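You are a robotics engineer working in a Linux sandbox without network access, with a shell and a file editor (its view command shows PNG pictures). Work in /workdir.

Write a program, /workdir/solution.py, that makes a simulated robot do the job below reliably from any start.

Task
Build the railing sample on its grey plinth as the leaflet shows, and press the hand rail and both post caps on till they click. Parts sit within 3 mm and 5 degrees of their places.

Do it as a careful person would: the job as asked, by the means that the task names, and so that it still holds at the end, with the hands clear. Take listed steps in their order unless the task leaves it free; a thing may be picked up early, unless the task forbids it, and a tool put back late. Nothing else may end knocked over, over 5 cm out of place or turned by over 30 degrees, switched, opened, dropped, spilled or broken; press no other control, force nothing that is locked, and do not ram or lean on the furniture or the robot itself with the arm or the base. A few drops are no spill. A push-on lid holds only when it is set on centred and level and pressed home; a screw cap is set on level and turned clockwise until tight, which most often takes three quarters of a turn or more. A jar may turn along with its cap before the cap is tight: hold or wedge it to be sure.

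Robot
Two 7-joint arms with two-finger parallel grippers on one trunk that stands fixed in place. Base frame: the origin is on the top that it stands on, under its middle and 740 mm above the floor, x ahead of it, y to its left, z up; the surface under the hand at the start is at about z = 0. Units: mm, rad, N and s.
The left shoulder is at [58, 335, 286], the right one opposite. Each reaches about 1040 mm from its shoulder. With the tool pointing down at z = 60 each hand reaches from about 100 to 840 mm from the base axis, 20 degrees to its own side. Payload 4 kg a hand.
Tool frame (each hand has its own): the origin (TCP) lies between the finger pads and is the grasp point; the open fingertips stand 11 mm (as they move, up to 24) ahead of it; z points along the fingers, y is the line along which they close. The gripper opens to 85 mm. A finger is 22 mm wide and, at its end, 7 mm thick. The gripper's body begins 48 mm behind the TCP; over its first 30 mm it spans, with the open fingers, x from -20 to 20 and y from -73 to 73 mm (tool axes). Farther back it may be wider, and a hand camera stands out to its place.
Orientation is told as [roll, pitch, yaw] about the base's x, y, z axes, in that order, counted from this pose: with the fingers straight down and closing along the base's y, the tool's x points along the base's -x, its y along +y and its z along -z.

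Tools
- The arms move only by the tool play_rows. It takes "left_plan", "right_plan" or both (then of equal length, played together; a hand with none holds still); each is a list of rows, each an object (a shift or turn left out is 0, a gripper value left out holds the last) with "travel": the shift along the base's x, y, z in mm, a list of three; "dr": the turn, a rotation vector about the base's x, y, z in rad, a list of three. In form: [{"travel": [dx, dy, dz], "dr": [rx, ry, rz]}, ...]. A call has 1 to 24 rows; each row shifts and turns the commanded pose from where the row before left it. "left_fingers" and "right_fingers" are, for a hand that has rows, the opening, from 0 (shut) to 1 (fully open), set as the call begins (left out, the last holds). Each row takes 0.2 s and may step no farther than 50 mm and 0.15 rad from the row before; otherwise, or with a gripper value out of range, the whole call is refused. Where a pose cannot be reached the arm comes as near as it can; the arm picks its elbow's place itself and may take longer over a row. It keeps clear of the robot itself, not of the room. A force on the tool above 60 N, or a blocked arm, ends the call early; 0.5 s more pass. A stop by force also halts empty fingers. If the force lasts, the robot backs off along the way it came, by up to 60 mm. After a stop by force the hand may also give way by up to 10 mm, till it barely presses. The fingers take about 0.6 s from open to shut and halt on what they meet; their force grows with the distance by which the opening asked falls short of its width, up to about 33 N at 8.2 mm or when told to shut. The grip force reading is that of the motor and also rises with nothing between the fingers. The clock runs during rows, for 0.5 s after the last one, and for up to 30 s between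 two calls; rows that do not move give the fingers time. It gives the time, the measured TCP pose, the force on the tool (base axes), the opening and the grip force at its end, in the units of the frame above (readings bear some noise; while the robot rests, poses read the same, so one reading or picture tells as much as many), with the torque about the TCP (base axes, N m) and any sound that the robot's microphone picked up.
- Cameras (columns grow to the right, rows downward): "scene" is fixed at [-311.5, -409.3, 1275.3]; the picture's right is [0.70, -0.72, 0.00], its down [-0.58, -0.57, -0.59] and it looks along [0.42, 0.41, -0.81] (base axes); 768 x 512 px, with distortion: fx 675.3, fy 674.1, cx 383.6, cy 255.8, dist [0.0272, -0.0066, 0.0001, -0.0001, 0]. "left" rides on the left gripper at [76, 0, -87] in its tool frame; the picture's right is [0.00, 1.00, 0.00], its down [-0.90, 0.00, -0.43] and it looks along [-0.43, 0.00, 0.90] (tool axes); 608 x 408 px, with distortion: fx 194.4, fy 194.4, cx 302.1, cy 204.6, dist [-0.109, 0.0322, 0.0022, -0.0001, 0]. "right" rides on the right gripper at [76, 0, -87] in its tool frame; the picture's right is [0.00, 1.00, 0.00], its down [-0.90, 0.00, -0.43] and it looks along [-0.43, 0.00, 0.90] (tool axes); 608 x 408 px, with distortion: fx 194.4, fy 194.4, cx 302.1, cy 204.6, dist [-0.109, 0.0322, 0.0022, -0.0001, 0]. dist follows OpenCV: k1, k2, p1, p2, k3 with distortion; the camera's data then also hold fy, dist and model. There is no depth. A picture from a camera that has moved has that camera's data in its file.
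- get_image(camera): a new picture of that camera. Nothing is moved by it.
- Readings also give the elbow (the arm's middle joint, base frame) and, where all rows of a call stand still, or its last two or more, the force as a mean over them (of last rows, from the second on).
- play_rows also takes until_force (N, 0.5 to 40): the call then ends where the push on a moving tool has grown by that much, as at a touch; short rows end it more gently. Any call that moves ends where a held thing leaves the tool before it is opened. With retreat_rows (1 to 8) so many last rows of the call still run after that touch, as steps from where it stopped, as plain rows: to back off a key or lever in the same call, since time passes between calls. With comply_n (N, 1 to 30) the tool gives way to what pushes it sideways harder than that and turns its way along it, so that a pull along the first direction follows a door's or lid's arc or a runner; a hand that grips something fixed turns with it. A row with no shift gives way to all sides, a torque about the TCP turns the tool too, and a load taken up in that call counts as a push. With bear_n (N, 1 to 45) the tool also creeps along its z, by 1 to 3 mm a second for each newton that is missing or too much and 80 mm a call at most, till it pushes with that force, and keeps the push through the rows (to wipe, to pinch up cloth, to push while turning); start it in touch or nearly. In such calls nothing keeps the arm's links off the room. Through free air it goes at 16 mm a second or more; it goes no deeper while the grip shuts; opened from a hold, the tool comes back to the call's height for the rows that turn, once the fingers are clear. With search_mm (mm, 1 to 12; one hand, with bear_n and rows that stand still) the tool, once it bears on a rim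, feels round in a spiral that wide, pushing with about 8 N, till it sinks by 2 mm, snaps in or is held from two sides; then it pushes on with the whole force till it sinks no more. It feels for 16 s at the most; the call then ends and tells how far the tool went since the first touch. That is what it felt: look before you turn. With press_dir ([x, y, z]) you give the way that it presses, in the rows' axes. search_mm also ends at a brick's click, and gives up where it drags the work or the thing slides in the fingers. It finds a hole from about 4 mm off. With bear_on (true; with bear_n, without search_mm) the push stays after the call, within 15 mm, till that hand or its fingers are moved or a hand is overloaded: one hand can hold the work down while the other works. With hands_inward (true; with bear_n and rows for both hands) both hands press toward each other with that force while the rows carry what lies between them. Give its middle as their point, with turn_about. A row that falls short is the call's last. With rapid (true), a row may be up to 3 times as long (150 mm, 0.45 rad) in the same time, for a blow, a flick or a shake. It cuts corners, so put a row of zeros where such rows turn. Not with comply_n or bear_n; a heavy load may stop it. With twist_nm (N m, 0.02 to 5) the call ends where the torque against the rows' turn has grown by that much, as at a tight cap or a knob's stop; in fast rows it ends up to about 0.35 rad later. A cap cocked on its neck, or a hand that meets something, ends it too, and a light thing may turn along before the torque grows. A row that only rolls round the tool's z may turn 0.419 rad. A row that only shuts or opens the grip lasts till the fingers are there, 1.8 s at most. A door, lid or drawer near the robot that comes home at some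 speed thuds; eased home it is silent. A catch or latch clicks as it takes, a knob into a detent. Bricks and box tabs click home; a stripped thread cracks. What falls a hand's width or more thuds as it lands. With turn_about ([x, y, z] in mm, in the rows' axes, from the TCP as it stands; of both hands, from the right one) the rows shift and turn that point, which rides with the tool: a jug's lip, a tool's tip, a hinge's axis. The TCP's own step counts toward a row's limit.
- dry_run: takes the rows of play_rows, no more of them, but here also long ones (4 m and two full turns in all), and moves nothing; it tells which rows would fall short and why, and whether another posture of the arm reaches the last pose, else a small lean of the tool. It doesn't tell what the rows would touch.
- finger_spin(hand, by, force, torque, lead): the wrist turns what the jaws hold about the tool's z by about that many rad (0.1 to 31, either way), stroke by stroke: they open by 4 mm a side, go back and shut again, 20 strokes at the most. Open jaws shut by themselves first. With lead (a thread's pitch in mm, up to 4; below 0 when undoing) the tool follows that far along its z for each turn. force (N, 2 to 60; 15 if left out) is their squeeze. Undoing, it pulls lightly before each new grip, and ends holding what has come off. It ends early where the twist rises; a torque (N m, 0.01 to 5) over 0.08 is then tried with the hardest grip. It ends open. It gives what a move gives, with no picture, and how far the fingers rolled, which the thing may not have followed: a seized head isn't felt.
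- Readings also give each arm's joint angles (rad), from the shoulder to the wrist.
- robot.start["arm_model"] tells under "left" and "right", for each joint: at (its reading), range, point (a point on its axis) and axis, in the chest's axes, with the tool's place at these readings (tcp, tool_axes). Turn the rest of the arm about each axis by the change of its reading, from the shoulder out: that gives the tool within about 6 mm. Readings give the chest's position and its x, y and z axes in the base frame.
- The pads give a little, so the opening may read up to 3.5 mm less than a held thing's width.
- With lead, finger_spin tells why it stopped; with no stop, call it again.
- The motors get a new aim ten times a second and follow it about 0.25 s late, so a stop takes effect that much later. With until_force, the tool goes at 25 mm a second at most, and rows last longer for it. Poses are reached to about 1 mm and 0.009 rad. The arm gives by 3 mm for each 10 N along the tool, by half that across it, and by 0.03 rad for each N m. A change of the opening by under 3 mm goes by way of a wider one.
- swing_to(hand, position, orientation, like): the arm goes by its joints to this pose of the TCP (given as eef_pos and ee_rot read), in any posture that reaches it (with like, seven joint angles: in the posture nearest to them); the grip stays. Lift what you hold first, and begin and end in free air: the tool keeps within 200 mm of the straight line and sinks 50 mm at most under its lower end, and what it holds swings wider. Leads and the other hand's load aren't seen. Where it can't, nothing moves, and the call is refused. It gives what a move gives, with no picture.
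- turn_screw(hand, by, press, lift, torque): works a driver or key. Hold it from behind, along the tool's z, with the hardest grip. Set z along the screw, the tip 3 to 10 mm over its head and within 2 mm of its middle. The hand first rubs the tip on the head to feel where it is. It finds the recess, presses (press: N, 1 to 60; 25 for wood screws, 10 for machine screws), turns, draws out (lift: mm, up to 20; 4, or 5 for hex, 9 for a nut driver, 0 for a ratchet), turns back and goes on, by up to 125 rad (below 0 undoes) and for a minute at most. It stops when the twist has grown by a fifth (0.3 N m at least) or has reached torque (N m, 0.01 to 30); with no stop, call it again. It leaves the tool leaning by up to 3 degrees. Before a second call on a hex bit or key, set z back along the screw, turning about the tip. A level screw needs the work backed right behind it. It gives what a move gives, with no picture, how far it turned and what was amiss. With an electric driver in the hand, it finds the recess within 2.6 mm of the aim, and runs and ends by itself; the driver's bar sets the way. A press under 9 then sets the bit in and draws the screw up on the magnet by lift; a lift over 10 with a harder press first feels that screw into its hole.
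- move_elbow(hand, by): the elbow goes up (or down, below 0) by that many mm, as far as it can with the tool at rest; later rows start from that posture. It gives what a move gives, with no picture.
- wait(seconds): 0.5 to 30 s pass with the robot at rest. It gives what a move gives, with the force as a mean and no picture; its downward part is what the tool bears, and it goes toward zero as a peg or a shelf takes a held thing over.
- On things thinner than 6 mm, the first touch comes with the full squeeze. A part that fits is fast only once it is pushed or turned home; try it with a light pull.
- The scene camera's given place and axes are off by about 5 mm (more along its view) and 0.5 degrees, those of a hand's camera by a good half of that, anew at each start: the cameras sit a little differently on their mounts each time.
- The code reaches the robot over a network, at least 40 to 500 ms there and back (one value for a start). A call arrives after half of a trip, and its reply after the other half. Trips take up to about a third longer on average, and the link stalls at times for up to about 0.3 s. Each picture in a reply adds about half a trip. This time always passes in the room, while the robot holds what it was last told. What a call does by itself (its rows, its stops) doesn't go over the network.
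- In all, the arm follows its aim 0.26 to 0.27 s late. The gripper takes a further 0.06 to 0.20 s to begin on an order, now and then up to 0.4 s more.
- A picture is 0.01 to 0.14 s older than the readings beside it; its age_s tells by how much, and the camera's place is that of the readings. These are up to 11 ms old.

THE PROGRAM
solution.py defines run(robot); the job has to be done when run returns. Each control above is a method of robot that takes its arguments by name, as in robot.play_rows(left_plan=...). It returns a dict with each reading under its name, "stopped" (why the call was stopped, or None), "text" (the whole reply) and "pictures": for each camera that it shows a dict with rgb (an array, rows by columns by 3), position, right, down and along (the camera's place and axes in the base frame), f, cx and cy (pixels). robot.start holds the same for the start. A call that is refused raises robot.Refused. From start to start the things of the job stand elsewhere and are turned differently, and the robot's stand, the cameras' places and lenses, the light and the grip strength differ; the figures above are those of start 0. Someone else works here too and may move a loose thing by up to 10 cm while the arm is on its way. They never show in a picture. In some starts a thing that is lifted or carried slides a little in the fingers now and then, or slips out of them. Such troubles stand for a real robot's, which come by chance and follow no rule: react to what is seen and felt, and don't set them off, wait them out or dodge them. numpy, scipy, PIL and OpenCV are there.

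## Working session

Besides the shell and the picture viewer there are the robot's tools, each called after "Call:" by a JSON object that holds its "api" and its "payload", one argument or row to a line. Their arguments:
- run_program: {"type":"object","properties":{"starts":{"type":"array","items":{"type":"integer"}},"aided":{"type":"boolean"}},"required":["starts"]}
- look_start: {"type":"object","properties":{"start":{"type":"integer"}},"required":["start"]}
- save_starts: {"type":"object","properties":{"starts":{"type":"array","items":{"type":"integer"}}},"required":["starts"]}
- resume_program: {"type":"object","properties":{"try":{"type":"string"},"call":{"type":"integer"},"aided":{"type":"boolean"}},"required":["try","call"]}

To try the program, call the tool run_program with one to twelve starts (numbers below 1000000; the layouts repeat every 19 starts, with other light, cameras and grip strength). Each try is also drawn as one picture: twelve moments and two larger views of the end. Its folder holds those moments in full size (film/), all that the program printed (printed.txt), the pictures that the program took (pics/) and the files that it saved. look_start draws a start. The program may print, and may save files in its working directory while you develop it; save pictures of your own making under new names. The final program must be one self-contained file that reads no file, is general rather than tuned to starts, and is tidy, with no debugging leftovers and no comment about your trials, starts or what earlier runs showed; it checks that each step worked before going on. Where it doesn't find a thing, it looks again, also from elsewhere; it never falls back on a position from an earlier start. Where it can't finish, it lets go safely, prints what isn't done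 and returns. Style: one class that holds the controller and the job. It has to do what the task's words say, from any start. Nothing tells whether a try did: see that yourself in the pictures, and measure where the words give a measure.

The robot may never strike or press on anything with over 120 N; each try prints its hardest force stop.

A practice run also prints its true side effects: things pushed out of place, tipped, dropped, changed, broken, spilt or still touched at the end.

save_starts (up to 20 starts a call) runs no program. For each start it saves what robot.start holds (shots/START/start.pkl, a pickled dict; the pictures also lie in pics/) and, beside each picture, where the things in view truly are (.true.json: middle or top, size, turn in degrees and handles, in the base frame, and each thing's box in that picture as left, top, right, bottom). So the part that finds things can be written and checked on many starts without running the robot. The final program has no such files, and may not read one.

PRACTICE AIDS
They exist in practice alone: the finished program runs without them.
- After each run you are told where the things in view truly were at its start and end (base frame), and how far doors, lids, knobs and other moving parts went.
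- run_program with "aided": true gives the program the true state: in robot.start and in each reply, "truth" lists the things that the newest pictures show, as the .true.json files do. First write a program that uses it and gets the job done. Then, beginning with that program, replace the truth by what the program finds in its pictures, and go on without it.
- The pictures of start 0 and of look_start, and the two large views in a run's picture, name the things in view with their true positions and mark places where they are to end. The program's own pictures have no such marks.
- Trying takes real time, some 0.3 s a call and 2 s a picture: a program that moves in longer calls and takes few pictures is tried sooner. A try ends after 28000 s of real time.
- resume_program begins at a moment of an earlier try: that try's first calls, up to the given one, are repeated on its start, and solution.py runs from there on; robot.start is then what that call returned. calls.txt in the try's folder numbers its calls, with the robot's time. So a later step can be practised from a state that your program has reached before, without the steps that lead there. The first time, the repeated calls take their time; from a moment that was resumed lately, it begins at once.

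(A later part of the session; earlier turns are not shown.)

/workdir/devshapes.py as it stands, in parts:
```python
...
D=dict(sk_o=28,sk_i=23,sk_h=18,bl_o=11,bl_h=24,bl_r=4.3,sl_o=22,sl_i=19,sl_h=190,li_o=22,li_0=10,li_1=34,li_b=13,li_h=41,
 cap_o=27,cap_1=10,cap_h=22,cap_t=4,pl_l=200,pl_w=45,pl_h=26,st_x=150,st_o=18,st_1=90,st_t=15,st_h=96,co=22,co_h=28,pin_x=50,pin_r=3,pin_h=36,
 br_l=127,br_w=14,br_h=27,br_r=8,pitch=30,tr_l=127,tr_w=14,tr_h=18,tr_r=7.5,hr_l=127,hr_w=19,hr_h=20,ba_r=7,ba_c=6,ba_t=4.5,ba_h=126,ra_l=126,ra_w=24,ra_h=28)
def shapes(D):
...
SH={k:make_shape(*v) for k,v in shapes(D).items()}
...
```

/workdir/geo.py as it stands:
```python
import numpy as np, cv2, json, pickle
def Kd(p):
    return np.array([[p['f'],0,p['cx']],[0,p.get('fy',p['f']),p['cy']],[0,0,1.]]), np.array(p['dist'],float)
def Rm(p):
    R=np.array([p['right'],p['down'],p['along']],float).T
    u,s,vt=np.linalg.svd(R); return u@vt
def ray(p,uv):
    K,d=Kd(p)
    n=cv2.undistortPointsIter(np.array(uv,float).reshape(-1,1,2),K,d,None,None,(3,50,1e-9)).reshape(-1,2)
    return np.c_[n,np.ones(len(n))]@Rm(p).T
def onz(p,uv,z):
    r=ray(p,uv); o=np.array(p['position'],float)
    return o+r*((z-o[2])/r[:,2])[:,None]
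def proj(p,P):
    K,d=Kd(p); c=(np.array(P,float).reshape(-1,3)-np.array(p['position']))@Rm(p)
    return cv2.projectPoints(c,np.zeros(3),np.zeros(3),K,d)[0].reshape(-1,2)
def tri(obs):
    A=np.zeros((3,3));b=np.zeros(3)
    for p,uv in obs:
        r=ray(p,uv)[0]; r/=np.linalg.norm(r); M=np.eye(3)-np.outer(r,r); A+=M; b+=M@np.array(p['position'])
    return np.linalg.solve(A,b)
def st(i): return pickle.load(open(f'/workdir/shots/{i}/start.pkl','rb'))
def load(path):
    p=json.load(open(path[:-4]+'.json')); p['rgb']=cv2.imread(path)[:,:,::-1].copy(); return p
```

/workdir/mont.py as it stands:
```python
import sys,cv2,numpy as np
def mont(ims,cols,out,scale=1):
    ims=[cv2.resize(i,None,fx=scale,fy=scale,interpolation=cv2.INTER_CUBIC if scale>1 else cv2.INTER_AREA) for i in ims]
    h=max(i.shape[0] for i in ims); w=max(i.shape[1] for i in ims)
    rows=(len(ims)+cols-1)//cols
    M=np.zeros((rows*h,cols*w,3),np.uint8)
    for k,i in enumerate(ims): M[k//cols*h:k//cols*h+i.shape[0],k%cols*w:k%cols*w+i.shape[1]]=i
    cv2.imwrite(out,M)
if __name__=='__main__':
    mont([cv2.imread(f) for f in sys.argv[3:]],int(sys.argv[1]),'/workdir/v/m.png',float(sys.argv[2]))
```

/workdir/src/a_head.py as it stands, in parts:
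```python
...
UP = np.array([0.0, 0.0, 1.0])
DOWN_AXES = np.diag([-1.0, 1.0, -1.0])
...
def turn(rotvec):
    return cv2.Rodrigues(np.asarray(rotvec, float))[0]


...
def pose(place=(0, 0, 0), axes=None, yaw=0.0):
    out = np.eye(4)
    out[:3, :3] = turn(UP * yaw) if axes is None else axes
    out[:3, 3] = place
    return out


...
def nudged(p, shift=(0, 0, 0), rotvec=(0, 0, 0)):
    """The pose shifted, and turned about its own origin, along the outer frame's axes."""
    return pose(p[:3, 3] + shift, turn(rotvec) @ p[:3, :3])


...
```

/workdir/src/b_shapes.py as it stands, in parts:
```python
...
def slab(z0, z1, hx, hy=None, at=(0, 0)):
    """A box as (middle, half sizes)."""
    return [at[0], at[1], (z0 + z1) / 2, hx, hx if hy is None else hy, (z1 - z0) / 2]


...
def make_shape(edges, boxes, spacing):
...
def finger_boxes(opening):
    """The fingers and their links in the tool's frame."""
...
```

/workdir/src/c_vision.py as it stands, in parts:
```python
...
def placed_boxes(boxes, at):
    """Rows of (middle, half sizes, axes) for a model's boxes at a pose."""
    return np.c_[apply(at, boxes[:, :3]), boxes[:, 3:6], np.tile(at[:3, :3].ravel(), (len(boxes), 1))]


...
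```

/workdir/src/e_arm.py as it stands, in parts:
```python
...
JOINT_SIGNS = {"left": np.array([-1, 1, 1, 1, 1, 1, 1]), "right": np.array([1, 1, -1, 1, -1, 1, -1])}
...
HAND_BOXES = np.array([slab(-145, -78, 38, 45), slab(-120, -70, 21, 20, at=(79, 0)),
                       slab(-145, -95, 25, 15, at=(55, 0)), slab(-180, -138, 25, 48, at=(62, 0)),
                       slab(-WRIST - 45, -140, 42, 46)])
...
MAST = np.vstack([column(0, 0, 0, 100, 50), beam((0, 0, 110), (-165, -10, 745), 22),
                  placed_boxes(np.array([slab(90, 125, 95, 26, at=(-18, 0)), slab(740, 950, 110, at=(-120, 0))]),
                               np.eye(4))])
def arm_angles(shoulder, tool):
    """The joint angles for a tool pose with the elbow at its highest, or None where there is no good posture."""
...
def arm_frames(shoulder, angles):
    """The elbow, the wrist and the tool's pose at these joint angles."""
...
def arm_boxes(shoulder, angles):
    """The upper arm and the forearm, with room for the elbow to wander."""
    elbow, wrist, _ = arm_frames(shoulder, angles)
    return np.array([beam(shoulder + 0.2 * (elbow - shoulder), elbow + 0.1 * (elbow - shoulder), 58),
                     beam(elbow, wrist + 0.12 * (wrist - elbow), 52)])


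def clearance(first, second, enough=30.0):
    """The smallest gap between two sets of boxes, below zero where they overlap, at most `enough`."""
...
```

View /workdir/v/m.png

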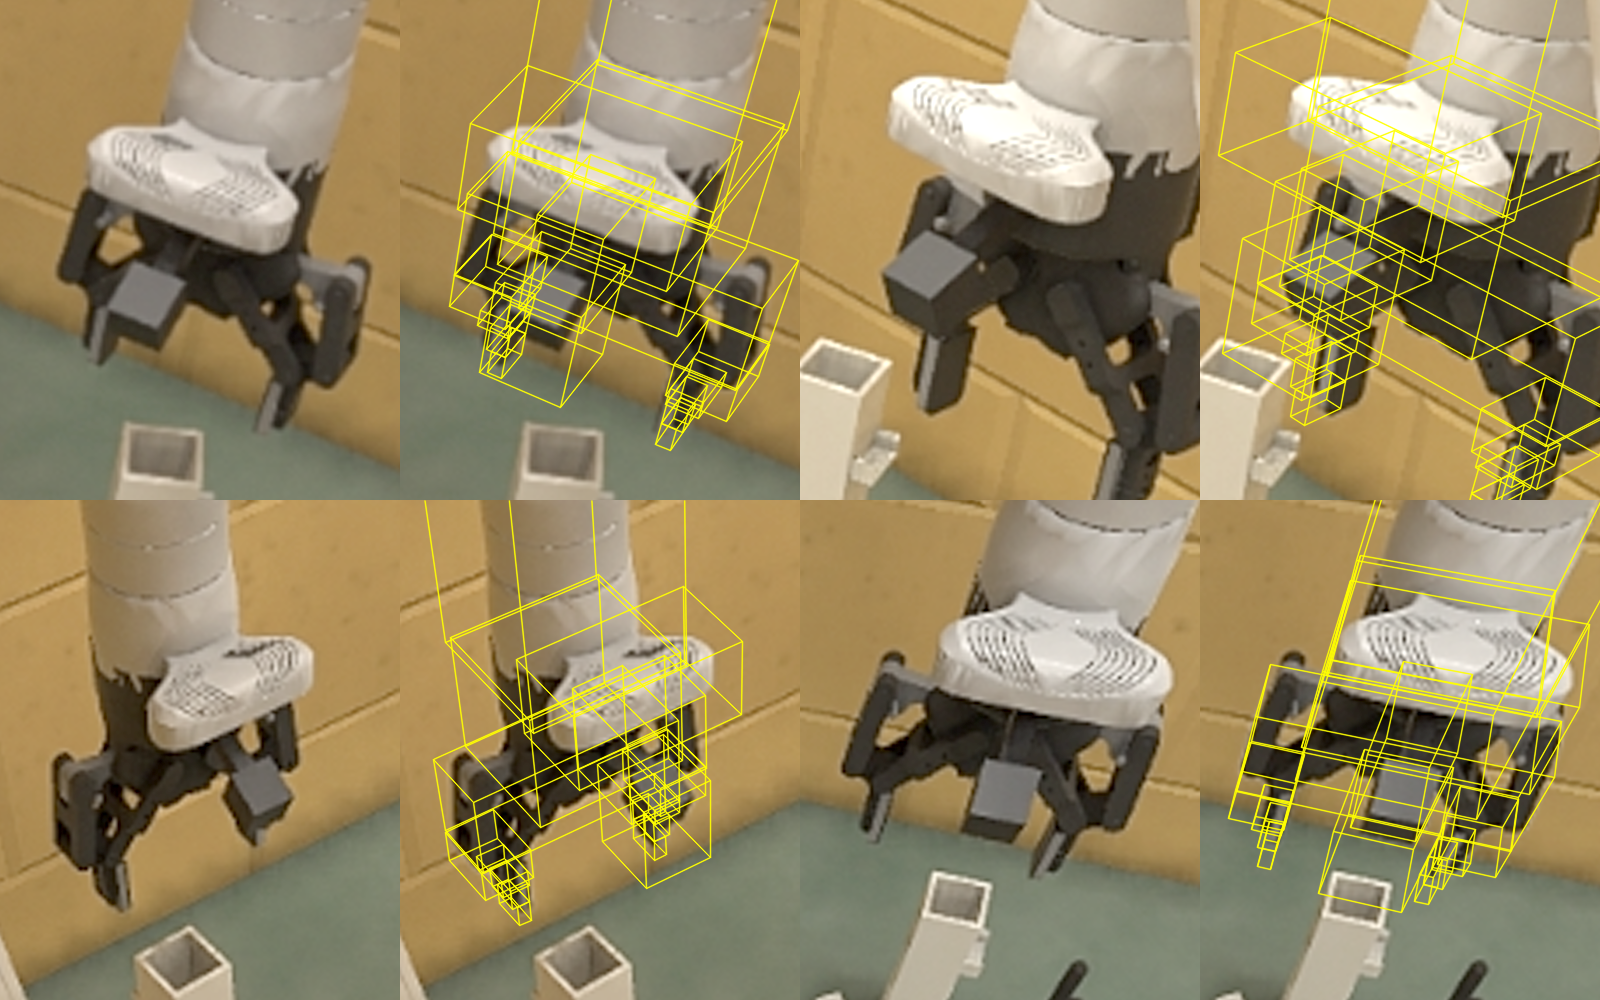

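View /workdir/v/m2.png

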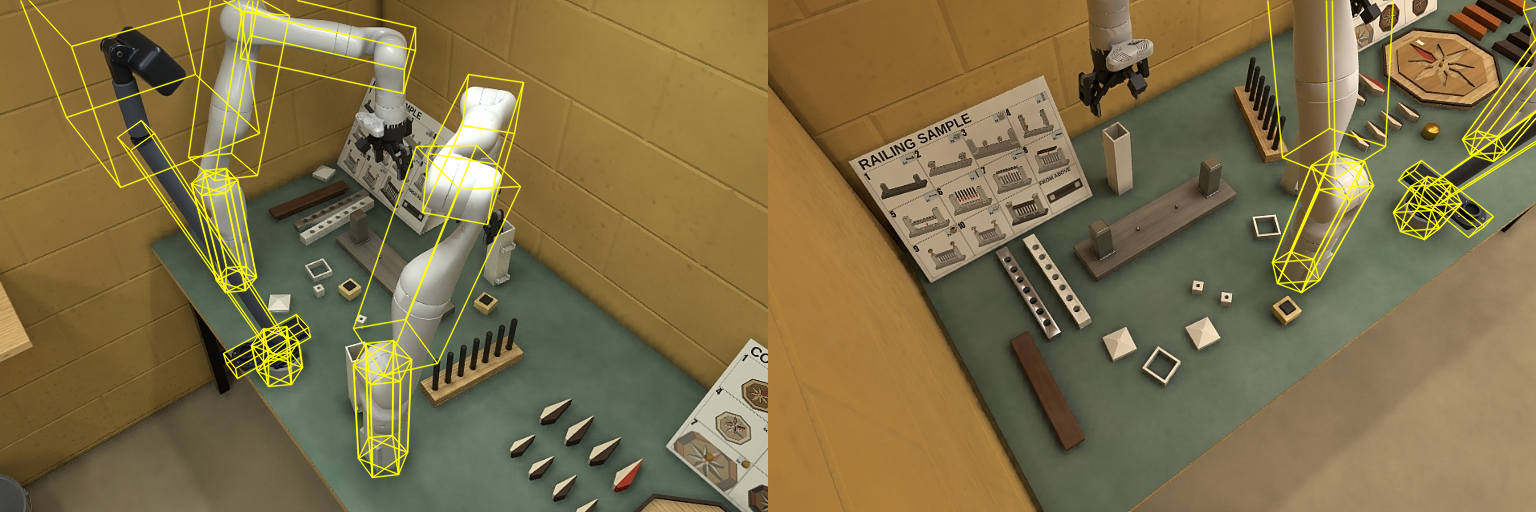

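```bash
cd /workdir; cat > ex2.py <<'E'
import sys; sys.path.insert(0,'/workdir')
import os; os.chdir('/workdir')
from devshapes import *
exec(open('/workdir/src/e_arm.py').read())
import pickle
D2,P=pickle.load(open('/workdir/m2.pkl','rb')); D.update(D2)
for k,s in shapes(D).items(): SH[k]=make_shape(*s)
B=[placed_boxes(SH[k].boxes if k!='sleeve' else np.array([slab(0,190,29,22,at=(7,0))]),p) for k,p in P]
B+=[placed_boxes(np.array([slab(-100,0,2000),slab(0,1500,2000,50,at=(0,680)),slab(0,1500,50,2000,at=(850,0)),slab(0,25,130,25,at=(365,526))]),np.eye(4)),MAST,
  placed_boxes(np.array([slab(0,310,30,225,at=(30,0))]),pose((533,405,0),turn((0,0.5,0))))]
B=np.vstack(B)
SHO={'left':np.array([60,330,285.7]),'right':np.array([60,-330,285.7])}
al=np.array([-math.sin(0.445),0,math.cos(0.445)]); MOUNT=pose([76.3,0,-87.2],np.c_[[0,1,0],np.cross(al,[0,1,0]),al])
def boxes(h,q): return np.vstack([placed_boxes(np.vstack([HAND_BOXES,finger_boxes(85)]),arm_frames(SHO[h],q)[2]),arm_boxes(SHO[h],q)])
def free(h,q0,q1,m=8): return min(clearance(boxes(h,q0+(q1-q0)*s),B) for s in np.linspace(0,1,25))>m
def view(h,p,az,el,dist):
    best=None
    for dd in range(0,120,8):
      for up in (35,25,15,5,-3):
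        d=np.array([math.cos(az)*math.cos(el),math.sin(az)*math.cos(el),math.sin(el)]); c=np.array(p)+d*(dist+dd)
        tilt=math.pi/2-el+math.radians(up)-0.445
        t=pose((0,0,0),turn(UP*(az+math.pi))@turn((0,-tilt,0))@DOWN_AXES); t[:3,3]=c-t[:3,:3]@MOUNT[:3,3]
        q=arm_angles(SHO[h],t); hi=nudged(t,(0,0,max(0,290-t[2,3]))); qh=arm_angles(SHO[h],hi)
        if q is not None and qh is not None and free(h,q,qh): return t,q,hi,qh,dd,up
r=math.radians
plan=[('left',(535,-66,140),r(67),r(15),100),('left',(535,-66,30),r(67),r(35),110),('left',(535,-66,130),r(30),r(35),110),
('left',(386,65,32),r(10),r(50),80),('left',(386,-30,30),r(150),r(35),100),('left',(220,186,10),r(-20),r(35),100),('left',(253,-2,15),r(60),r(35),100),
('left',(262,590,10),r(-60),r(45),100),('left',(400,505,10),r(-110),r(70),120),('left',(330,550,10),r(-30),r(55),120),('left',(468,462,10),r(200),r(55),120),('left',(280,400,10),r(-70),r(45),100),
('right',(361,-294,30),r(-100),r(35),130),('right',(361,-294,120),r(-100),r(20),100),('right',(625,-199,140),r(-94),r(15),100),('right',(625,-199,30),r(-94),r(35),100),('right',(625,-199,30),r(-50),r(35),100)]
VS=[(a[0],view(*a)) for a in plan]
for h,v in VS: print(h,None if v is None else (v[0][:3,3],v[4:]))
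def run(robot):
    def sw(h,t,q):
        e=Rotation.from_matrix(t[:3,:3]@DOWN_AXES).as_euler('xyz')
        try: o=robot.swing_to(hand=h,position=t[:3,3].tolist(),orientation=e.tolist(),like=(q*JOINT_SIGNS[h]).tolist()); print(o['clock'],o['stopped'],(np.array(o[h+'_joint angles'])*JOINT_SIGNS[h]-q))
        except robot.Refused as e: print(e); return False
        return True
    def dz(h,z):
        n=int(abs(z)//40)+1; o=robot.play_rows(**{h+'_plan':[{'travel':[0,0,z/n]}]*n}); print('  rows',o['stopped'],o[h+'_joint angles'])
    def home(h,y):
        t=pose((350,y,350),turn(UP*1.5)@DOWN_AXES); sw(h,t,arm_angles(SHO[h],t))
    home('right',-560); last='left'
    for h,v in VS:
        if v is None: continue
        if h!=last: home('left',330)
        last=h
        t,q,hi,qh,*_=v
        if not sw(h,hi,qh): continue
        dz(h,t[2,3]-hi[2,3]); robot.get_image(camera=h); dz(h,hi[2,3]-t[2,3])
E
python3 ex2.py; cp ex2.py solution.py
```

```text
left (array([550.29, -29.98, 211.71]), (56, 15))
left (array([553.93, -21.41,  94.99]), (80, -3))
left None
left (array([347.86,  58.28, 125.32]), (40, 35))
left (array([378.24, -25.52,  86.25]), (48, 5))
left (array([192.15, 196.14,  98.69]), (0, 35))
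left (array([238.18, -27.67, 103.69]), (0, 35))
left (array([270.82, 574.72, 154.42]), (88, 35))
left (array([416.62, 550.68,  49.36]), (0, 15))
left (array([317.36, 557.3 , 145.46]), (56, 35))
left None
left (array([264.67, 442.13,  72.  ]), (0, 25))
right (array([ 358.47, -308.38,  149.66]), (24, 35))
right (array([ 361.98, -288.41,  213.34]), (0, 35))
right (array([ 624.83, -201.48,  233.48]), (0, 35))
right (array([ 621.58, -247.88,  173.75]), (96, 35))
right None
```

Call:
{"api": "run_program", "payload": {
  "starts": [3,22,41]
}}

```text
start 3: the program crashed; ended at 0 s after 0 calls; force stops 0; side effects: none; picture: runs/005_start3/film.png
truly, at the start (base frame, mm): post skirt middle [204.0, 81.0, 9.0], turned 168.0 degrees; post sleeve middle [522.0, -61.0, 95.0], turned -23.0 degrees; foot block middle [127.0, 107.0, 12.0], turned 95.0 degrees; amber post light middle [254.0, -171.0, 21.0], turned -118.0 degrees; post skirt middle [144.0, -85.0, 9.0], turned -163.0 degrees; post sleeve middle [616.0, -198.0, 95.0], turned -4.0 degrees; foot block middle [221.0, 246.0, 12.0], turned 97.0 degrees; amber post light middle [253.0, -2.0, 21.0], turned 163.0 degrees; thick bottom rail middle [403.0, 360.0, 14.0], turned 5.0 degrees; silver top rail middle [406.0, 419.0, 9.0], turned 1.0 degrees; black baluster middle [255.0, -275.0, 71.0], turned -100.0 degrees; black baluster middle [290.0, -282.0, 71.0], turned -100.0 degrees; black baluster middle [326.0, -288.0, 71.0], turned -100.0 degrees; black baluster middle [361.0, -294.0, 71.0], turned -100.0 degrees; black baluster middle [396.0, -301.0, 71.0], turned -100.0 degrees; black baluster middle [432.0, -307.0, 71.0], turned -100.0 degrees
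truly, at the end (base frame, mm): post skirt middle [204.0, 81.0, 9.0], turned 168.0 degrees; post sleeve middle [522.0, -61.0, 95.0], turned -23.0 degrees; foot block middle [127.0, 107.0, 12.0], turned 95.0 degrees; amber post light middle [254.0, -171.0, 21.0], turned -118.0 degrees; post skirt middle [144.0, -85.0, 9.0], turned -163.0 degrees; post sleeve middle [616.0, -198.0, 95.0], turned -4.0 degrees; foot block middle [221.0, 246.0, 12.0], turned 97.0 degrees; amber post light middle [253.0, -2.0, 21.0], turned 163.0 degrees; thick bottom rail middle [403.0, 360.0, 14.0], turned 5.0 degrees; silver top rail middle [406.0, 419.0, 9.0], turned 1.0 degrees; black baluster middle [255.0, -275.0, 71.0], turned -100.0 degrees; black baluster middle [290.0, -282.0, 71.0], turned -100.0 degrees; black baluster middle [326.0, -288.0, 71.0], turned -100.0 degrees; black baluster middle [361.0, -294.0, 71.0], turned -100.0 degrees; black baluster middle [396.0, -301.0, 71.0], turned -100.0 degrees; black baluster middle [432.0, -307.0, 71.0], turned -100.0 degrees
left (array([550.29, -29.98, 211.71]), (56, 15))
left (array([553.93, -21.41,  94.99]), (80, -3))
left None
left (array([347.86,  58.28, 125.32]), (40, 35))
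left (array([378.24, -25.52,  86.25]), (48, 5))
left (array([192.15, 196.14,  98.69]), (0, 35))
left (array([238.18, -27.67, 103.69]), (0, 35))
left (array([270.82, 574.72, 154.42]), (88, 35))
left (array([416.62, 550.68,  49.36]), (0, 15))
left (array([317.36, 557.3 , 145.46]), (56, 35))
left None
left (array([264.67, 442.13,  72.  ]), (0, 25))
right (array([ 358.47, -308.38,  149.66]), (24, 35))
right (array([ 361.98, -288.41,  213.34]), (0, 35))
right (array([ 624.83, -201.48,  233.48]), (0, 35))
right (array([ 621.58, -247.88,  173.75]), (96, 35))
right None
Traceback (most recent call last):
FileNotFoundError: [Errno 2] No such file or directory: '.link/up'

start 22: the program crashed; ended at 0 s after 0 calls; force stops 0; side effects: none; picture: runs/005_start22/film.png
truly, at the start (base frame, mm): post skirt middle [204.0, 81.0, 9.0], turned 168.0 degrees; post sleeve middle [522.0, -61.0, 95.0], turned -23.0 degrees; foot block middle [127.0, 107.0, 12.0], turned 95.0 degrees; amber post light middle [254.0, -171.0, 21.0], turned -118.0 degrees; post skirt middle [144.0, -85.0, 9.0], turned -163.0 degrees; post sleeve middle [616.0, -198.0, 95.0], turned -4.0 degrees; foot block middle [221.0, 246.0, 12.0], turned 97.0 degrees; amber post light middle [253.0, -2.0, 21.0], turned 163.0 degrees; thick bottom rail middle [403.0, 360.0, 14.0], turned 5.0 degrees; silver top rail middle [406.0, 419.0, 9.0], turned 1.0 degrees; black baluster middle [255.0, -275.0, 71.0], turned -100.0 degrees; black baluster middle [290.0, -282.0, 71.0], turned -100.0 degrees; black baluster middle [326.0, -288.0, 71.0], turned -100.0 degrees; black baluster middle [361.0, -294.0, 71.0], turned -100.0 degrees; black baluster middle [396.0, -301.0, 71.0], turned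 -100.0 degrees; black baluster middle [432.0, -307.0, 71.0], turned -100.0 degrees
truly, at the end (base frame, mm): post skirt middle [204.0, 81.0, 9.0], turned 168.0 degrees; post sleeve middle [522.0, -61.0, 95.0], turned -23.0 degrees; foot block middle [127.0, 107.0, 12.0], turned 95.0 degrees; amber post light middle [254.0, -171.0, 21.0], turned -118.0 degrees; post skirt middle [144.0, -85.0, 9.0], turned -163.0 degrees; post sleeve middle [616.0, -198.0, 95.0], turned -4.0 degrees; foot block middle [221.0, 246.0, 12.0], turned 97.0 degrees; amber post light middle [253.0, -2.0, 21.0], turned 163.0 degrees; thick bottom rail middle [403.0, 360.0, 14.0], turned 5.0 degrees; silver top rail middle [406.0, 419.0, 9.0], turned 1.0 degrees; black baluster middle [255.0, -275.0, 71.0], turned -100.0 degrees; black baluster middle [290.0, -282.0, 71.0], turned -100.0 degrees; black baluster middle [326.0, -288.0, 71.0], turned -100.0 degrees; black baluster middle [361.0, -294.0, 71.0], turned -100.0 degrees; black baluster middle [396.0, -301.0, 71.0], turned -100.0 degrees; black baluster middle [432.0, -307.0, 71.0], turned -100.0 degrees
left (array([550.29, -29.98, 211.71]), (56, 15))
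left (array([553.93, -21.41,  94.99]), (80, -3))
left None
left (array([347.86,  58.28, 125.32]), (40, 35))
left (array([378.24, -25.52,  86.25]), (48, 5))
left (array([192.15, 196.14,  98.69]), (0, 35))
left (array([238.18, -27.67, 103.69]), (0, 35))
left (array([270.82, 574.72, 154.42]), (88, 35))
left (array([416.62, 550.68,  49.36]), (0, 15))
left (array([317.36, 557.3 , 145.46]), (56, 35))
left None
left (array([264.67, 442.13,  72.  ]), (0, 25))
right (array([ 358.47, -308.38,  149.66]), (24, 35))
right (array([ 361.98, -288.41,  213.34]), (0, 35))
right (array([ 624.83, -201.48,  233.48]), (0, 35))
right (array([ 621.58, -247.88,  173.75]), (96, 35))
right None
Traceback (most recent call last):
FileNotFoundError: [Errno 2] No such file or directory: '.link/up'

start 41: the program crashed; ended at 0 s after 0 calls; force stops 0; side effects: none; picture: runs/005_start41/film.png
truly, at the start (base frame, mm): post skirt middle [204.0, 81.0, 9.0], turned 168.0 degrees; post sleeve middle [522.0, -61.0, 95.0], turned -23.0 degrees; foot block middle [127.0, 107.0, 12.0], turned 95.0 degrees; amber post light middle [254.0, -171.0, 21.0], turned -118.0 degrees; post skirt middle [144.0, -85.0, 9.0], turned -163.0 degrees; post sleeve middle [616.0, -198.0, 95.0], turned -4.0 degrees; foot block middle [221.0, 246.0, 12.0], turned 97.0 degrees; amber post light middle [253.0, -2.0, 21.0], turned 163.0 degrees; thick bottom rail middle [403.0, 360.0, 14.0], turned 5.0 degrees; silver top rail middle [406.0, 419.0, 9.0], turned 1.0 degrees; black baluster middle [255.0, -275.0, 71.0], turned -100.0 degrees; black baluster middle [290.0, -282.0, 71.0], turned -100.0 degrees; black baluster middle [326.0, -288.0, 71.0], turned -100.0 degrees; black baluster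 middle [361.0, -294.0, 71.0], turned -100.0 degrees; black baluster middle [396.0, -301.0, 71.0], turned -100.0 degrees; black baluster middle [432.0, -307.0, 71.0], turned -100.0 degrees
truly, at the end (base frame, mm): post skirt middle [204.0, 81.0, 9.0], turned 168.0 degrees; post sleeve middle [522.0, -61.0, 95.0], turned -23.0 degrees; foot block middle [127.0, 107.0, 12.0], turned 95.0 degrees; amber post light middle [254.0, -171.0, 21.0], turned -118.0 degrees; post skirt middle [144.0, -85.0, 9.0], turned -163.0 degrees; post sleeve middle [616.0, -198.0, 95.0], turned -4.0 degrees; foot block middle [221.0, 246.0, 12.0], turned 97.0 degrees; amber post light middle [253.0, -2.0, 21.0], turned 163.0 degrees; thick bottom rail middle [403.0, 360.0, 14.0], turned 5.0 degrees; silver top rail middle [406.0, 419.0, 9.0], turned 1.0 degrees; black baluster middle [255.0, -275.0, 71.0], turned -100.0 degrees; black baluster middle [290.0, -282.0, 71.0], turned -100.0 degrees; black baluster middle [326.0, -288.0, 71.0], turned -100.0 degrees; black baluster middle [361.0, -294.0, 71.0], turned -100.0 degrees; black baluster middle [396.0, -301.0, 71.0], turned -100.0 degrees; black baluster middle [432.0, -307.0, 71.0], turned -100.0 degrees
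left (array([550.29, -29.98, 211.71]), (56, 15))
left (array([553.93, -21.41,  94.99]), (80, -3))
left None
left (array([347.86,  58.28, 125.32]), (40, 35))
left (array([378.24, -25.52,  86.25]), (48, 5))
left (array([192.15, 196.14,  98.69]), (0, 35))
left (array([238.18, -27.67, 103.69]), (0, 35))
left (array([270.82, 574.72, 154.42]), (88, 35))
left (array([416.62, 550.68,  49.36]), (0, 15))
left (array([317.36, 557.3 , 145.46]), (56, 35))
left None
left (array([264.67, 442.13,  72.  ]), (0, 25))
right (array([ 358.47, -308.38,  149.66]), (24, 35))
right (array([ 361.98, -288.41,  213.34]), (0, 35))
right (array([ 624.83, -201.48,  233.48]), (0, 35))
right (array([ 621.58, -247.88,  173.75]), (96, 35))
right None
Traceback (most recent call last):
FileNotFoundError: [Errno 2] No such file or directory: '.link/up'
```

```bash
cd /workdir; ls runs; python3 -c "
import cv2,glob
from mont import mont
f=sorted(glob.glob('runs/005_start3/pics/*.png'))[3:]
print([x[-13:] for x in f])
mont([cv2.imread(x)[0:270,130:470] for x in f],4,'v/m.png',1.2)
"
```

```text
002_start0
003_start3
004_start3
005_start22
005_start3
005_start41
[]Traceback (most recent call last):
  File "<string>", line 6, in <module>
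    mont([cv2.imread(x)[0:270,130:470] for x in f],4,'v/m.png',1.2)
    ~~~~^^^^^^^^^^^^^^^^^^^^^^^^^^^^^^^^^^^^^^^^^^^^^^^^^^^^^^^^^^^
  File "/workdir/mont.py", line 4, in mont
    h=max(i.shape[0] for i in ims); w=max(i.shape[1] for i in ims)
ValueError: max() iterable argument is empty
```

View /workdir/v/m.png

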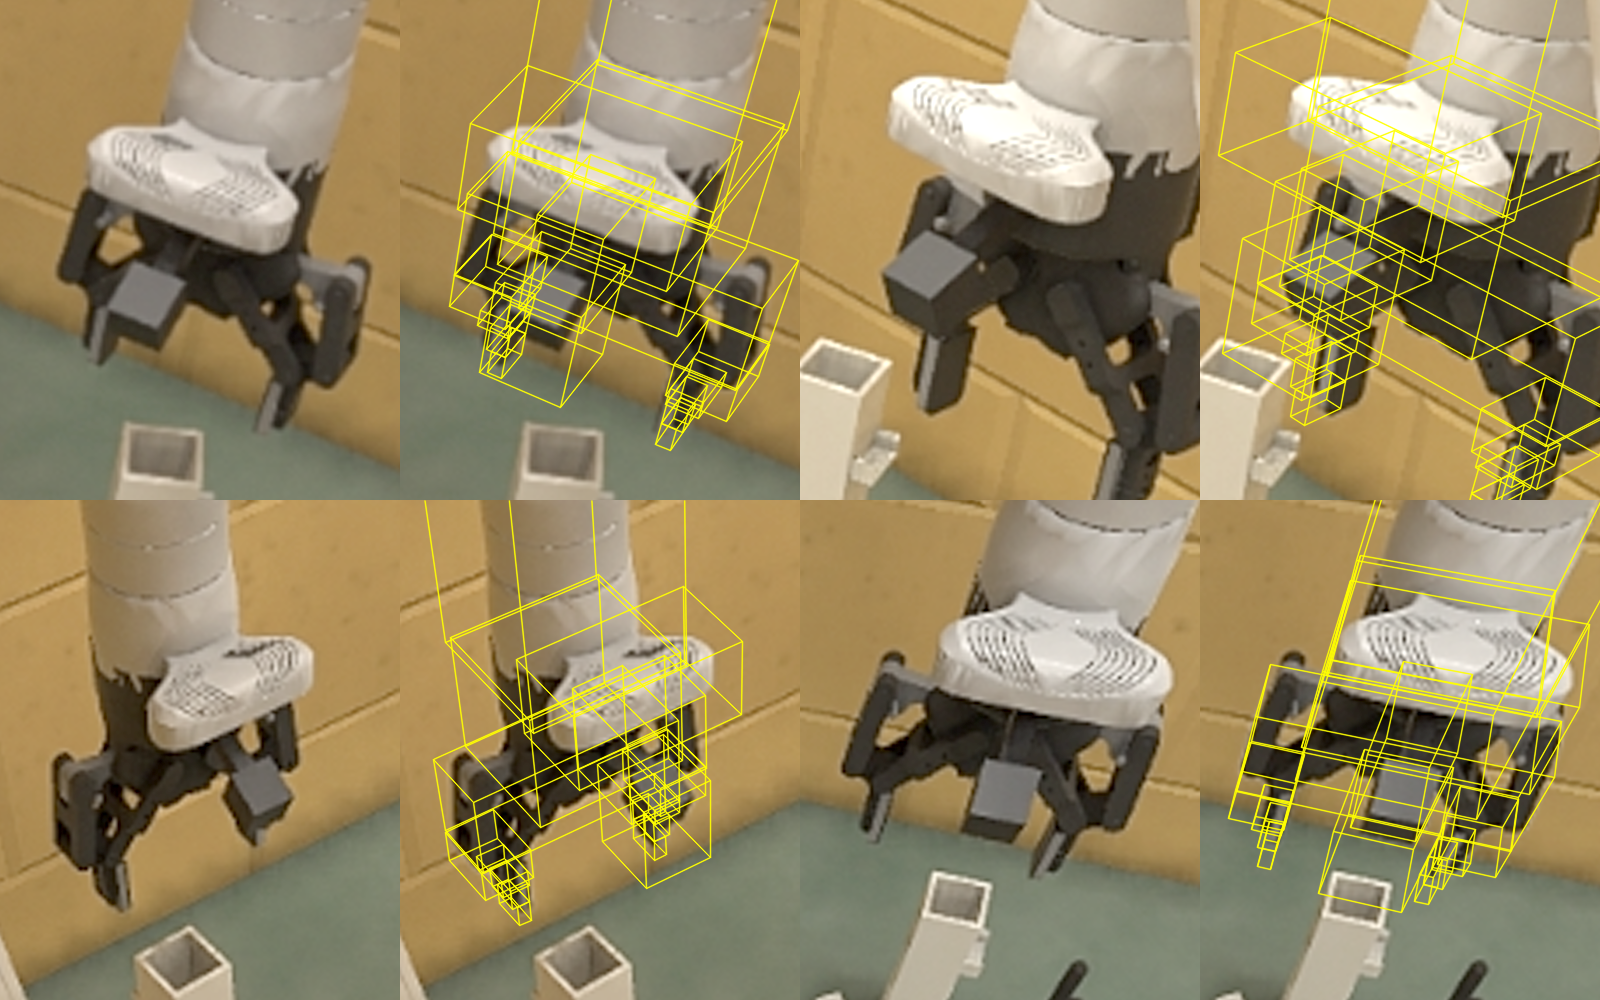

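```bash
cd /workdir; sed -i "/os.chdir/d" ex2.py; sed -i "s/^for h,v in VS: print.*//" ex2.py; cp ex2.py solution.py
```

```text
(no output)
```

Call:
{"api": "run_program", "payload": {
  "starts": [3,22]
}}

```text
start 3: the program ran to its end; ended at 155 s after 58 calls; force stops 0; side effects: none; picture: runs/006_start3/film.png
truly, at the start (base frame, mm): post skirt middle [204.0, 81.0, 9.0], turned 168.0 degrees; post sleeve middle [522.0, -61.0, 95.0], turned -23.0 degrees; foot block middle [127.0, 107.0, 12.0], turned 95.0 degrees; amber post light middle [254.0, -171.0, 21.0], turned -118.0 degrees; post skirt middle [144.0, -85.0, 9.0], turned -163.0 degrees; post sleeve middle [616.0, -198.0, 95.0], turned -4.0 degrees; foot block middle [221.0, 246.0, 12.0], turned 97.0 degrees; amber post light middle [253.0, -2.0, 21.0], turned 163.0 degrees; thick bottom rail middle [403.0, 360.0, 14.0], turned 5.0 degrees; silver top rail middle [406.0, 419.0, 9.0], turned 1.0 degrees; black baluster middle [255.0, -275.0, 71.0], turned -100.0 degrees; black baluster middle [290.0, -282.0, 71.0], turned -100.0 degrees; black baluster middle [326.0, -288.0, 71.0], turned -100.0 degrees; black baluster middle [361.0, -294.0, 71.0], turned -100.0 degrees; black baluster middle [396.0, -301.0, 71.0], turned -100.0 degrees; black baluster middle [432.0, -307.0, 71.0], turned -100.0 degrees
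truly, at the end (base frame, mm): post skirt middle [204.0, 81.0, 9.0], turned 168.0 degrees; post sleeve middle [522.0, -61.0, 95.0], turned -23.0 degrees; foot block middle [127.0, 107.0, 12.0], turned 95.0 degrees; amber post light middle [254.0, -171.0, 21.0], turned -118.0 degrees; post skirt middle [144.0, -85.0, 9.0], turned -163.0 degrees; post sleeve middle [616.0, -198.0, 95.0], turned -4.0 degrees; foot block middle [221.0, 246.0, 12.0], turned 97.0 degrees; amber post light middle [253.0, -2.0, 21.0], turned 163.0 degrees; thick bottom rail middle [403.0, 360.0, 14.0], turned 5.0 degrees; silver top rail middle [406.0, 419.0, 9.0], turned 1.0 degrees; black baluster middle [255.0, -275.0, 71.0], turned -100.0 degrees; black baluster middle [290.0, -282.0, 71.0], turned -100.0 degrees; black baluster middle [326.0, -288.0, 71.0], turned -100.0 degrees; black baluster middle [361.0, -294.0, 71.0], turned -100.0 degrees; black baluster middle [396.0, -301.0, 71.0], turned -100.0 degrees; black baluster middle [432.0, -307.0, 71.0], turned -100.0 degrees
1.047, 1.48, -0.946]
  rows None [0.157, 0.873, -0.026, 1.134, -1.052, 1.562, -1.086]
28.7 None [ 0.   -0.    0.01  0.01 -0.01 -0.    0.01]
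  rows None [0.375, 0.904, -0.026, 1.262, -0.52, 1.042, -1.283]
  rows None [0.391, 0.723, 0.009, 0.962, -0.473, 1.475, -1.508]
39.9 None [ 0.01  0.   -0.02  0.    0.01 -0.   -0.  ]
  rows None [0.407, 0.932, -0.017, 1.377, -0.429, 1.6, -0.433]
  rows None [0.4, 0.712, -0.031, 1.223, -0.457, 1.929, -0.604]
54.2 None [ 0.09  0.   -0.09 -0.01  0.01  0.01 -0.  ]
  rows None [1.658, 0.724, 0.909, 2.302, 0.85, -0.346, 1.721]
  rows None [1.007, 0.106, -0.003, 1.99, 0.524, 0.564, 2.279]
68.3 None [ 0.01  0.   -0.01  0.    0.    0.   -0.  ]
  rows None [0.52, 0.967, -0.012, 1.819, -0.157, 1.484, -0.072]
  rows None [0.508, 0.571, -0.031, 1.758, -0.169, 1.922, -0.157]
77.3 None [-0.01  0.    0.01 -0.    0.01  0.01  0.  ]
  rows None [0.328, 0.888, -0.021, 2.215, -1.368, 1.121, -0.045]
  rows None [0.326, 0.363, -0.019, 2.143, -1.159, 1.309, -0.649]
89.3 None [ 0.01  0.   -0.   -0.    0.    0.    0.  ]
  rows None [-0.065, 0.604, 0.021, 2.211, 0.951, 1.112, 0.335]
  rows None [-0.084, 0.274, 0.002, 2.073, 0.84, 1.407, 0.714]
99.7 None [ 0.02  0.   -0.02  0.    0.01 -0.   -0.01]
  rows None [-0.429, 0.6, 0.059, 2.07, 0.236, 0.36, 2.182]
  rows None [-0.518, 0.202, -0.054, 1.702, 0.138, 1.121, 2.334]
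111.5 None [-0.    0.    0.01 -0.    0.    0.    0.01]
  rows None [-0.25, 0.689, 0.016, 1.78, 0.531, 1.321, 0.48]
  rows None [-0.253, 0.456, 0.014, 1.613, 0.517, 1.662, 0.682]
118.7 None [ 0.04  0.   -0.04 -0.    0.01  0.    0.  ]
  rows None [0.353, 0.703, 0.052, 2.372, 0.833, 0.798, 0.11]
  rows None [0.284, 0.106, -0.024, 2.117, 0.59, 1.475, 0.684]
128.1 None [-0.11  0.    0.1   0.    0.01  0.   -0.01]
131.7 None [-0.01  0.   -0.    0.   -0.    0.01 -0.01]
  rows None [-0.794, 0.771, 0.005, 2.166, -0.885, 1.264, -0.173]
  rows None [-0.784, 0.4, 0.023, 2.091, -0.824, 1.553, -0.508]
138.0 None [-0.02  0.    0.02 -0.   -0.01 -0.01  0.01]
  rows None [-0.82, 0.806, -0.021, 2.157, -0.918, 1.491, -0.15]
  rows None [-0.822, 0.592, -0.017, 2.143, -0.913, 1.623, -0.328]
144.9 None [-0.02  0.    0.03 -0.   -0.02 -0.02  0.  ]
  rows None [-0.339, 1.042, -0.033, 1.375, -1.299, 1.644, -0.703]
  rows None [-0.342, 0.941, -0.045, 1.375, -1.304, 1.66, -0.805]
150.6 None [-0.01  0.    0.01 -0.   -0.01 -0.   -0.  ]
  rows None [-0.363, 0.981, -0.019, 1.347, -1.052, 1.449, -0.784]
  rows None [-0.358, 0.803, -0.023, 1.279, -1.038, 1.56, -1.004]

start 22: the program ran to its end; ended at 148 s after 58 calls; force stops 0; side effects: none; picture: runs/006_start22/film.png
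truly, at the start (base frame, mm): post skirt middle [204.0, 81.0, 9.0], turned 168.0 degrees; post sleeve middle [522.0, -61.0, 95.0], turned -23.0 degrees; foot block middle [127.0, 107.0, 12.0], turned 95.0 degrees; amber post light middle [254.0, -171.0, 21.0], turned -118.0 degrees; post skirt middle [144.0, -85.0, 9.0], turned -163.0 degrees; post sleeve middle [616.0, -198.0, 95.0], turned -4.0 degrees; foot block middle [221.0, 246.0, 12.0], turned 97.0 degrees; amber post light middle [253.0, -2.0, 21.0], turned 163.0 degrees; thick bottom rail middle [403.0, 360.0, 14.0], turned 5.0 degrees; silver top rail middle [406.0, 419.0, 9.0], turned 1.0 degrees; black baluster middle [255.0, -275.0, 71.0], turned -100.0 degrees; black baluster middle [290.0, -282.0, 71.0], turned -100.0 degrees; black baluster middle [326.0, -288.0, 71.0], turned -100.0 degrees; black baluster middle [361.0, -294.0, 71.0], turned -100.0 degrees; black baluster middle [396.0, -301.0, 71.0], turned -100.0 degrees; black baluster middle [432.0, -307.0, 71.0], turned -100.0 degrees
truly, at the end (base frame, mm): post skirt middle [204.0, 81.0, 9.0], turned 168.0 degrees; post sleeve middle [522.0, -61.0, 95.0], turned -23.0 degrees; foot block middle [127.0, 107.0, 12.0], turned 95.0 degrees; amber post light middle [254.0, -171.0, 21.0], turned -118.0 degrees; post skirt middle [144.0, -85.0, 9.0], turned -163.0 degrees; post sleeve middle [616.0, -198.0, 95.0], turned -4.0 degrees; foot block middle [221.0, 246.0, 12.0], turned 97.0 degrees; amber post light middle [253.0, -2.0, 21.0], turned 163.0 degrees; thick bottom rail middle [403.0, 360.0, 14.0], turned 5.0 degrees; silver top rail middle [406.0, 419.0, 9.0], turned 1.0 degrees; black baluster middle [255.0, -275.0, 71.0],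 turned -100.0 degrees; black baluster middle [290.0, -282.0, 71.0], turned -100.0 degrees; black baluster middle [326.0, -288.0, 71.0], turned -100.0 degrees; black baluster middle [361.0, -294.0, 71.0], turned -100.0 degrees; black baluster middle [396.0, -301.0, 71.0], turned -100.0 degrees; black baluster middle [432.0, -307.0, 71.0], turned -100.0 degrees
 1.204, -1.063, 1.489, -0.937]
  rows None [0.154, 0.869, -0.03, 1.138, -1.051, 1.562, -1.087]
27.9 None [-0.    0.    0.01 -0.   -0.01  0.    0.  ]
  rows None [0.372, 0.904, -0.023, 1.264, -0.524, 1.047, -1.276]
  rows None [0.394, 0.717, 0.016, 0.97, -0.473, 1.475, -1.506]
36.1 None [ 0.01 -0.   -0.02 -0.    0.01 -0.   -0.01]
  rows None [0.408, 0.93, -0.016, 1.382, -0.428, 1.597, -0.435]
  rows None [0.401, 0.712, -0.031, 1.218, -0.456, 1.932, -0.609]
50.0 None [ 0.1   0.   -0.11 -0.    0.03  0.   -0.03]
  rows None [1.695, 0.763, 0.983, 2.313, 0.916, -0.408, 1.639]
  rows None [0.946, 0.108, -0.073, 1.995, 0.543, 0.564, 2.253]
65.2 None [ 0.01 -0.   -0.01  0.    0.   -0.   -0.01]
  rows None [0.508, 0.962, -0.016, 1.82, -0.148, 1.477, -0.07]
  rows None [0.496, 0.576, -0.035, 1.751, -0.162, 1.925, -0.152]
75.2 None [-0.01  0.    0.02  0.    0.    0.01  0.  ]
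  rows None [0.33, 0.885, -0.019, 2.213, -1.363, 1.122, -0.051]
  rows None [0.332, 0.363, -0.019, 2.142, -1.157, 1.307, -0.653]
86.7 None [ 0.  0.  0. -0.  0.  0.  0.]
  rows None [-0.058, 0.607, 0.028, 2.218, 0.953, 1.107, 0.328]
  rows None [-0.075, 0.274, 0.007, 2.075, 0.838, 1.407, 0.71]
96.6 None [ 0.    0.   -0.   -0.    0.    0.01 -0.  ]
  rows None [-0.438, 0.59, 0.047, 2.07, 0.237, 0.372, 2.182]
  rows None [-0.489, 0.199, -0.019, 1.7, 0.127, 1.122, 2.344]
108.0 None [-0.   -0.    0.01  0.   -0.   -0.    0.01]
  rows None [-0.25, 0.681, 0.021, 1.787, 0.531, 1.316, 0.487]
  rows None [-0.251, 0.454, 0.019, 1.614, 0.515, 1.656, 0.686]
114.6 None [ 0.02  0.   -0.02 -0.    0.    0.   -0.01]
  rows None [0.349, 0.71, 0.045, 2.37, 0.838, 0.799, 0.094]
  rows None [0.286, 0.106, -0.038, 2.119, 0.585, 1.482, 0.668]
123.5 None [-0.1  -0.    0.1   0.    0.01 -0.   -0.  ]
127.1 None [-0.01  0.    0.01  0.   -0.   -0.   -0.  ]
  rows None [-0.805, 0.763, -0.003, 2.175, -0.88, 1.253, -0.175]
  rows None [-0.794, 0.396, 0.01, 2.091, -0.822, 1.553, -0.513]
133.0 None [-0.01  0.    0.01 -0.   -0.   -0.    0.01]
  rows None [-0.806, 0.798, -0.003, 2.166, -0.922, 1.494, -0.147]
  rows None [-0.806, 0.583, 0.002, 2.149, -0.916, 1.628, -0.33]
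139.3 None [-0.02  0.    0.03  0.   -0.01 -0.02  0.  ]
  rows None [-0.335, 1.045, -0.03, 1.375, -1.306, 1.644, -0.705]
  rows None [-0.339, 0.946, -0.04, 1.368, -1.309, 1.66, -0.808]
144.4 None [-0.01 -0.    0.01  0.   -0.01 -0.01  0.  ]
  rows None [-0.363, 0.976, -0.019, 1.358, -1.052, 1.447, -0.782]
  rows None [-0.363, 0.799, -0.023, 1.281, -1.037, 1.566, -1.002]
```

```bash
cd /workdir; ls -la --time-style=full-iso runs/006*/solution.py runs/006*/calls.txt; python3 -c "
import cv2,glob
from mont import mont
f=sorted(glob.glob('runs/006_start3/pics/*.png'))[3:]
print([x[-13:] for x in f])
mont([cv2.imread(x)[0:270,130:470] for x in f],4,'v/m.png',1.2)
"
```

```text
-rw-r--r-- 1 agent agent 1161 1970-01-01 00:00:00.000000000 +0000 runs/006_start22/calls.txt
-rw-r--r-- 1 agent agent 3228 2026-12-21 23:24:49.632196880 +0000 runs/006_start22/solution.py
-rw-r--r-- 1 agent agent 1163 1970-01-01 00:00:00.000000000 +0000 runs/006_start3/calls.txt
-rw-r--r-- 1 agent agent 3228 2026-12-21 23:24:49.476773809 +0000 runs/006_start3/solution.py
['/006_left.png', '/011_left.png', '/017_left.png', '/022_left.png', '/028_left.png', '/033_left.png', '/038_left.png', '/043_left.png', '/049_left.png', '/054_left.png', '060_right.png', '065_right.png', '070_right.png', '074_right.png']
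```

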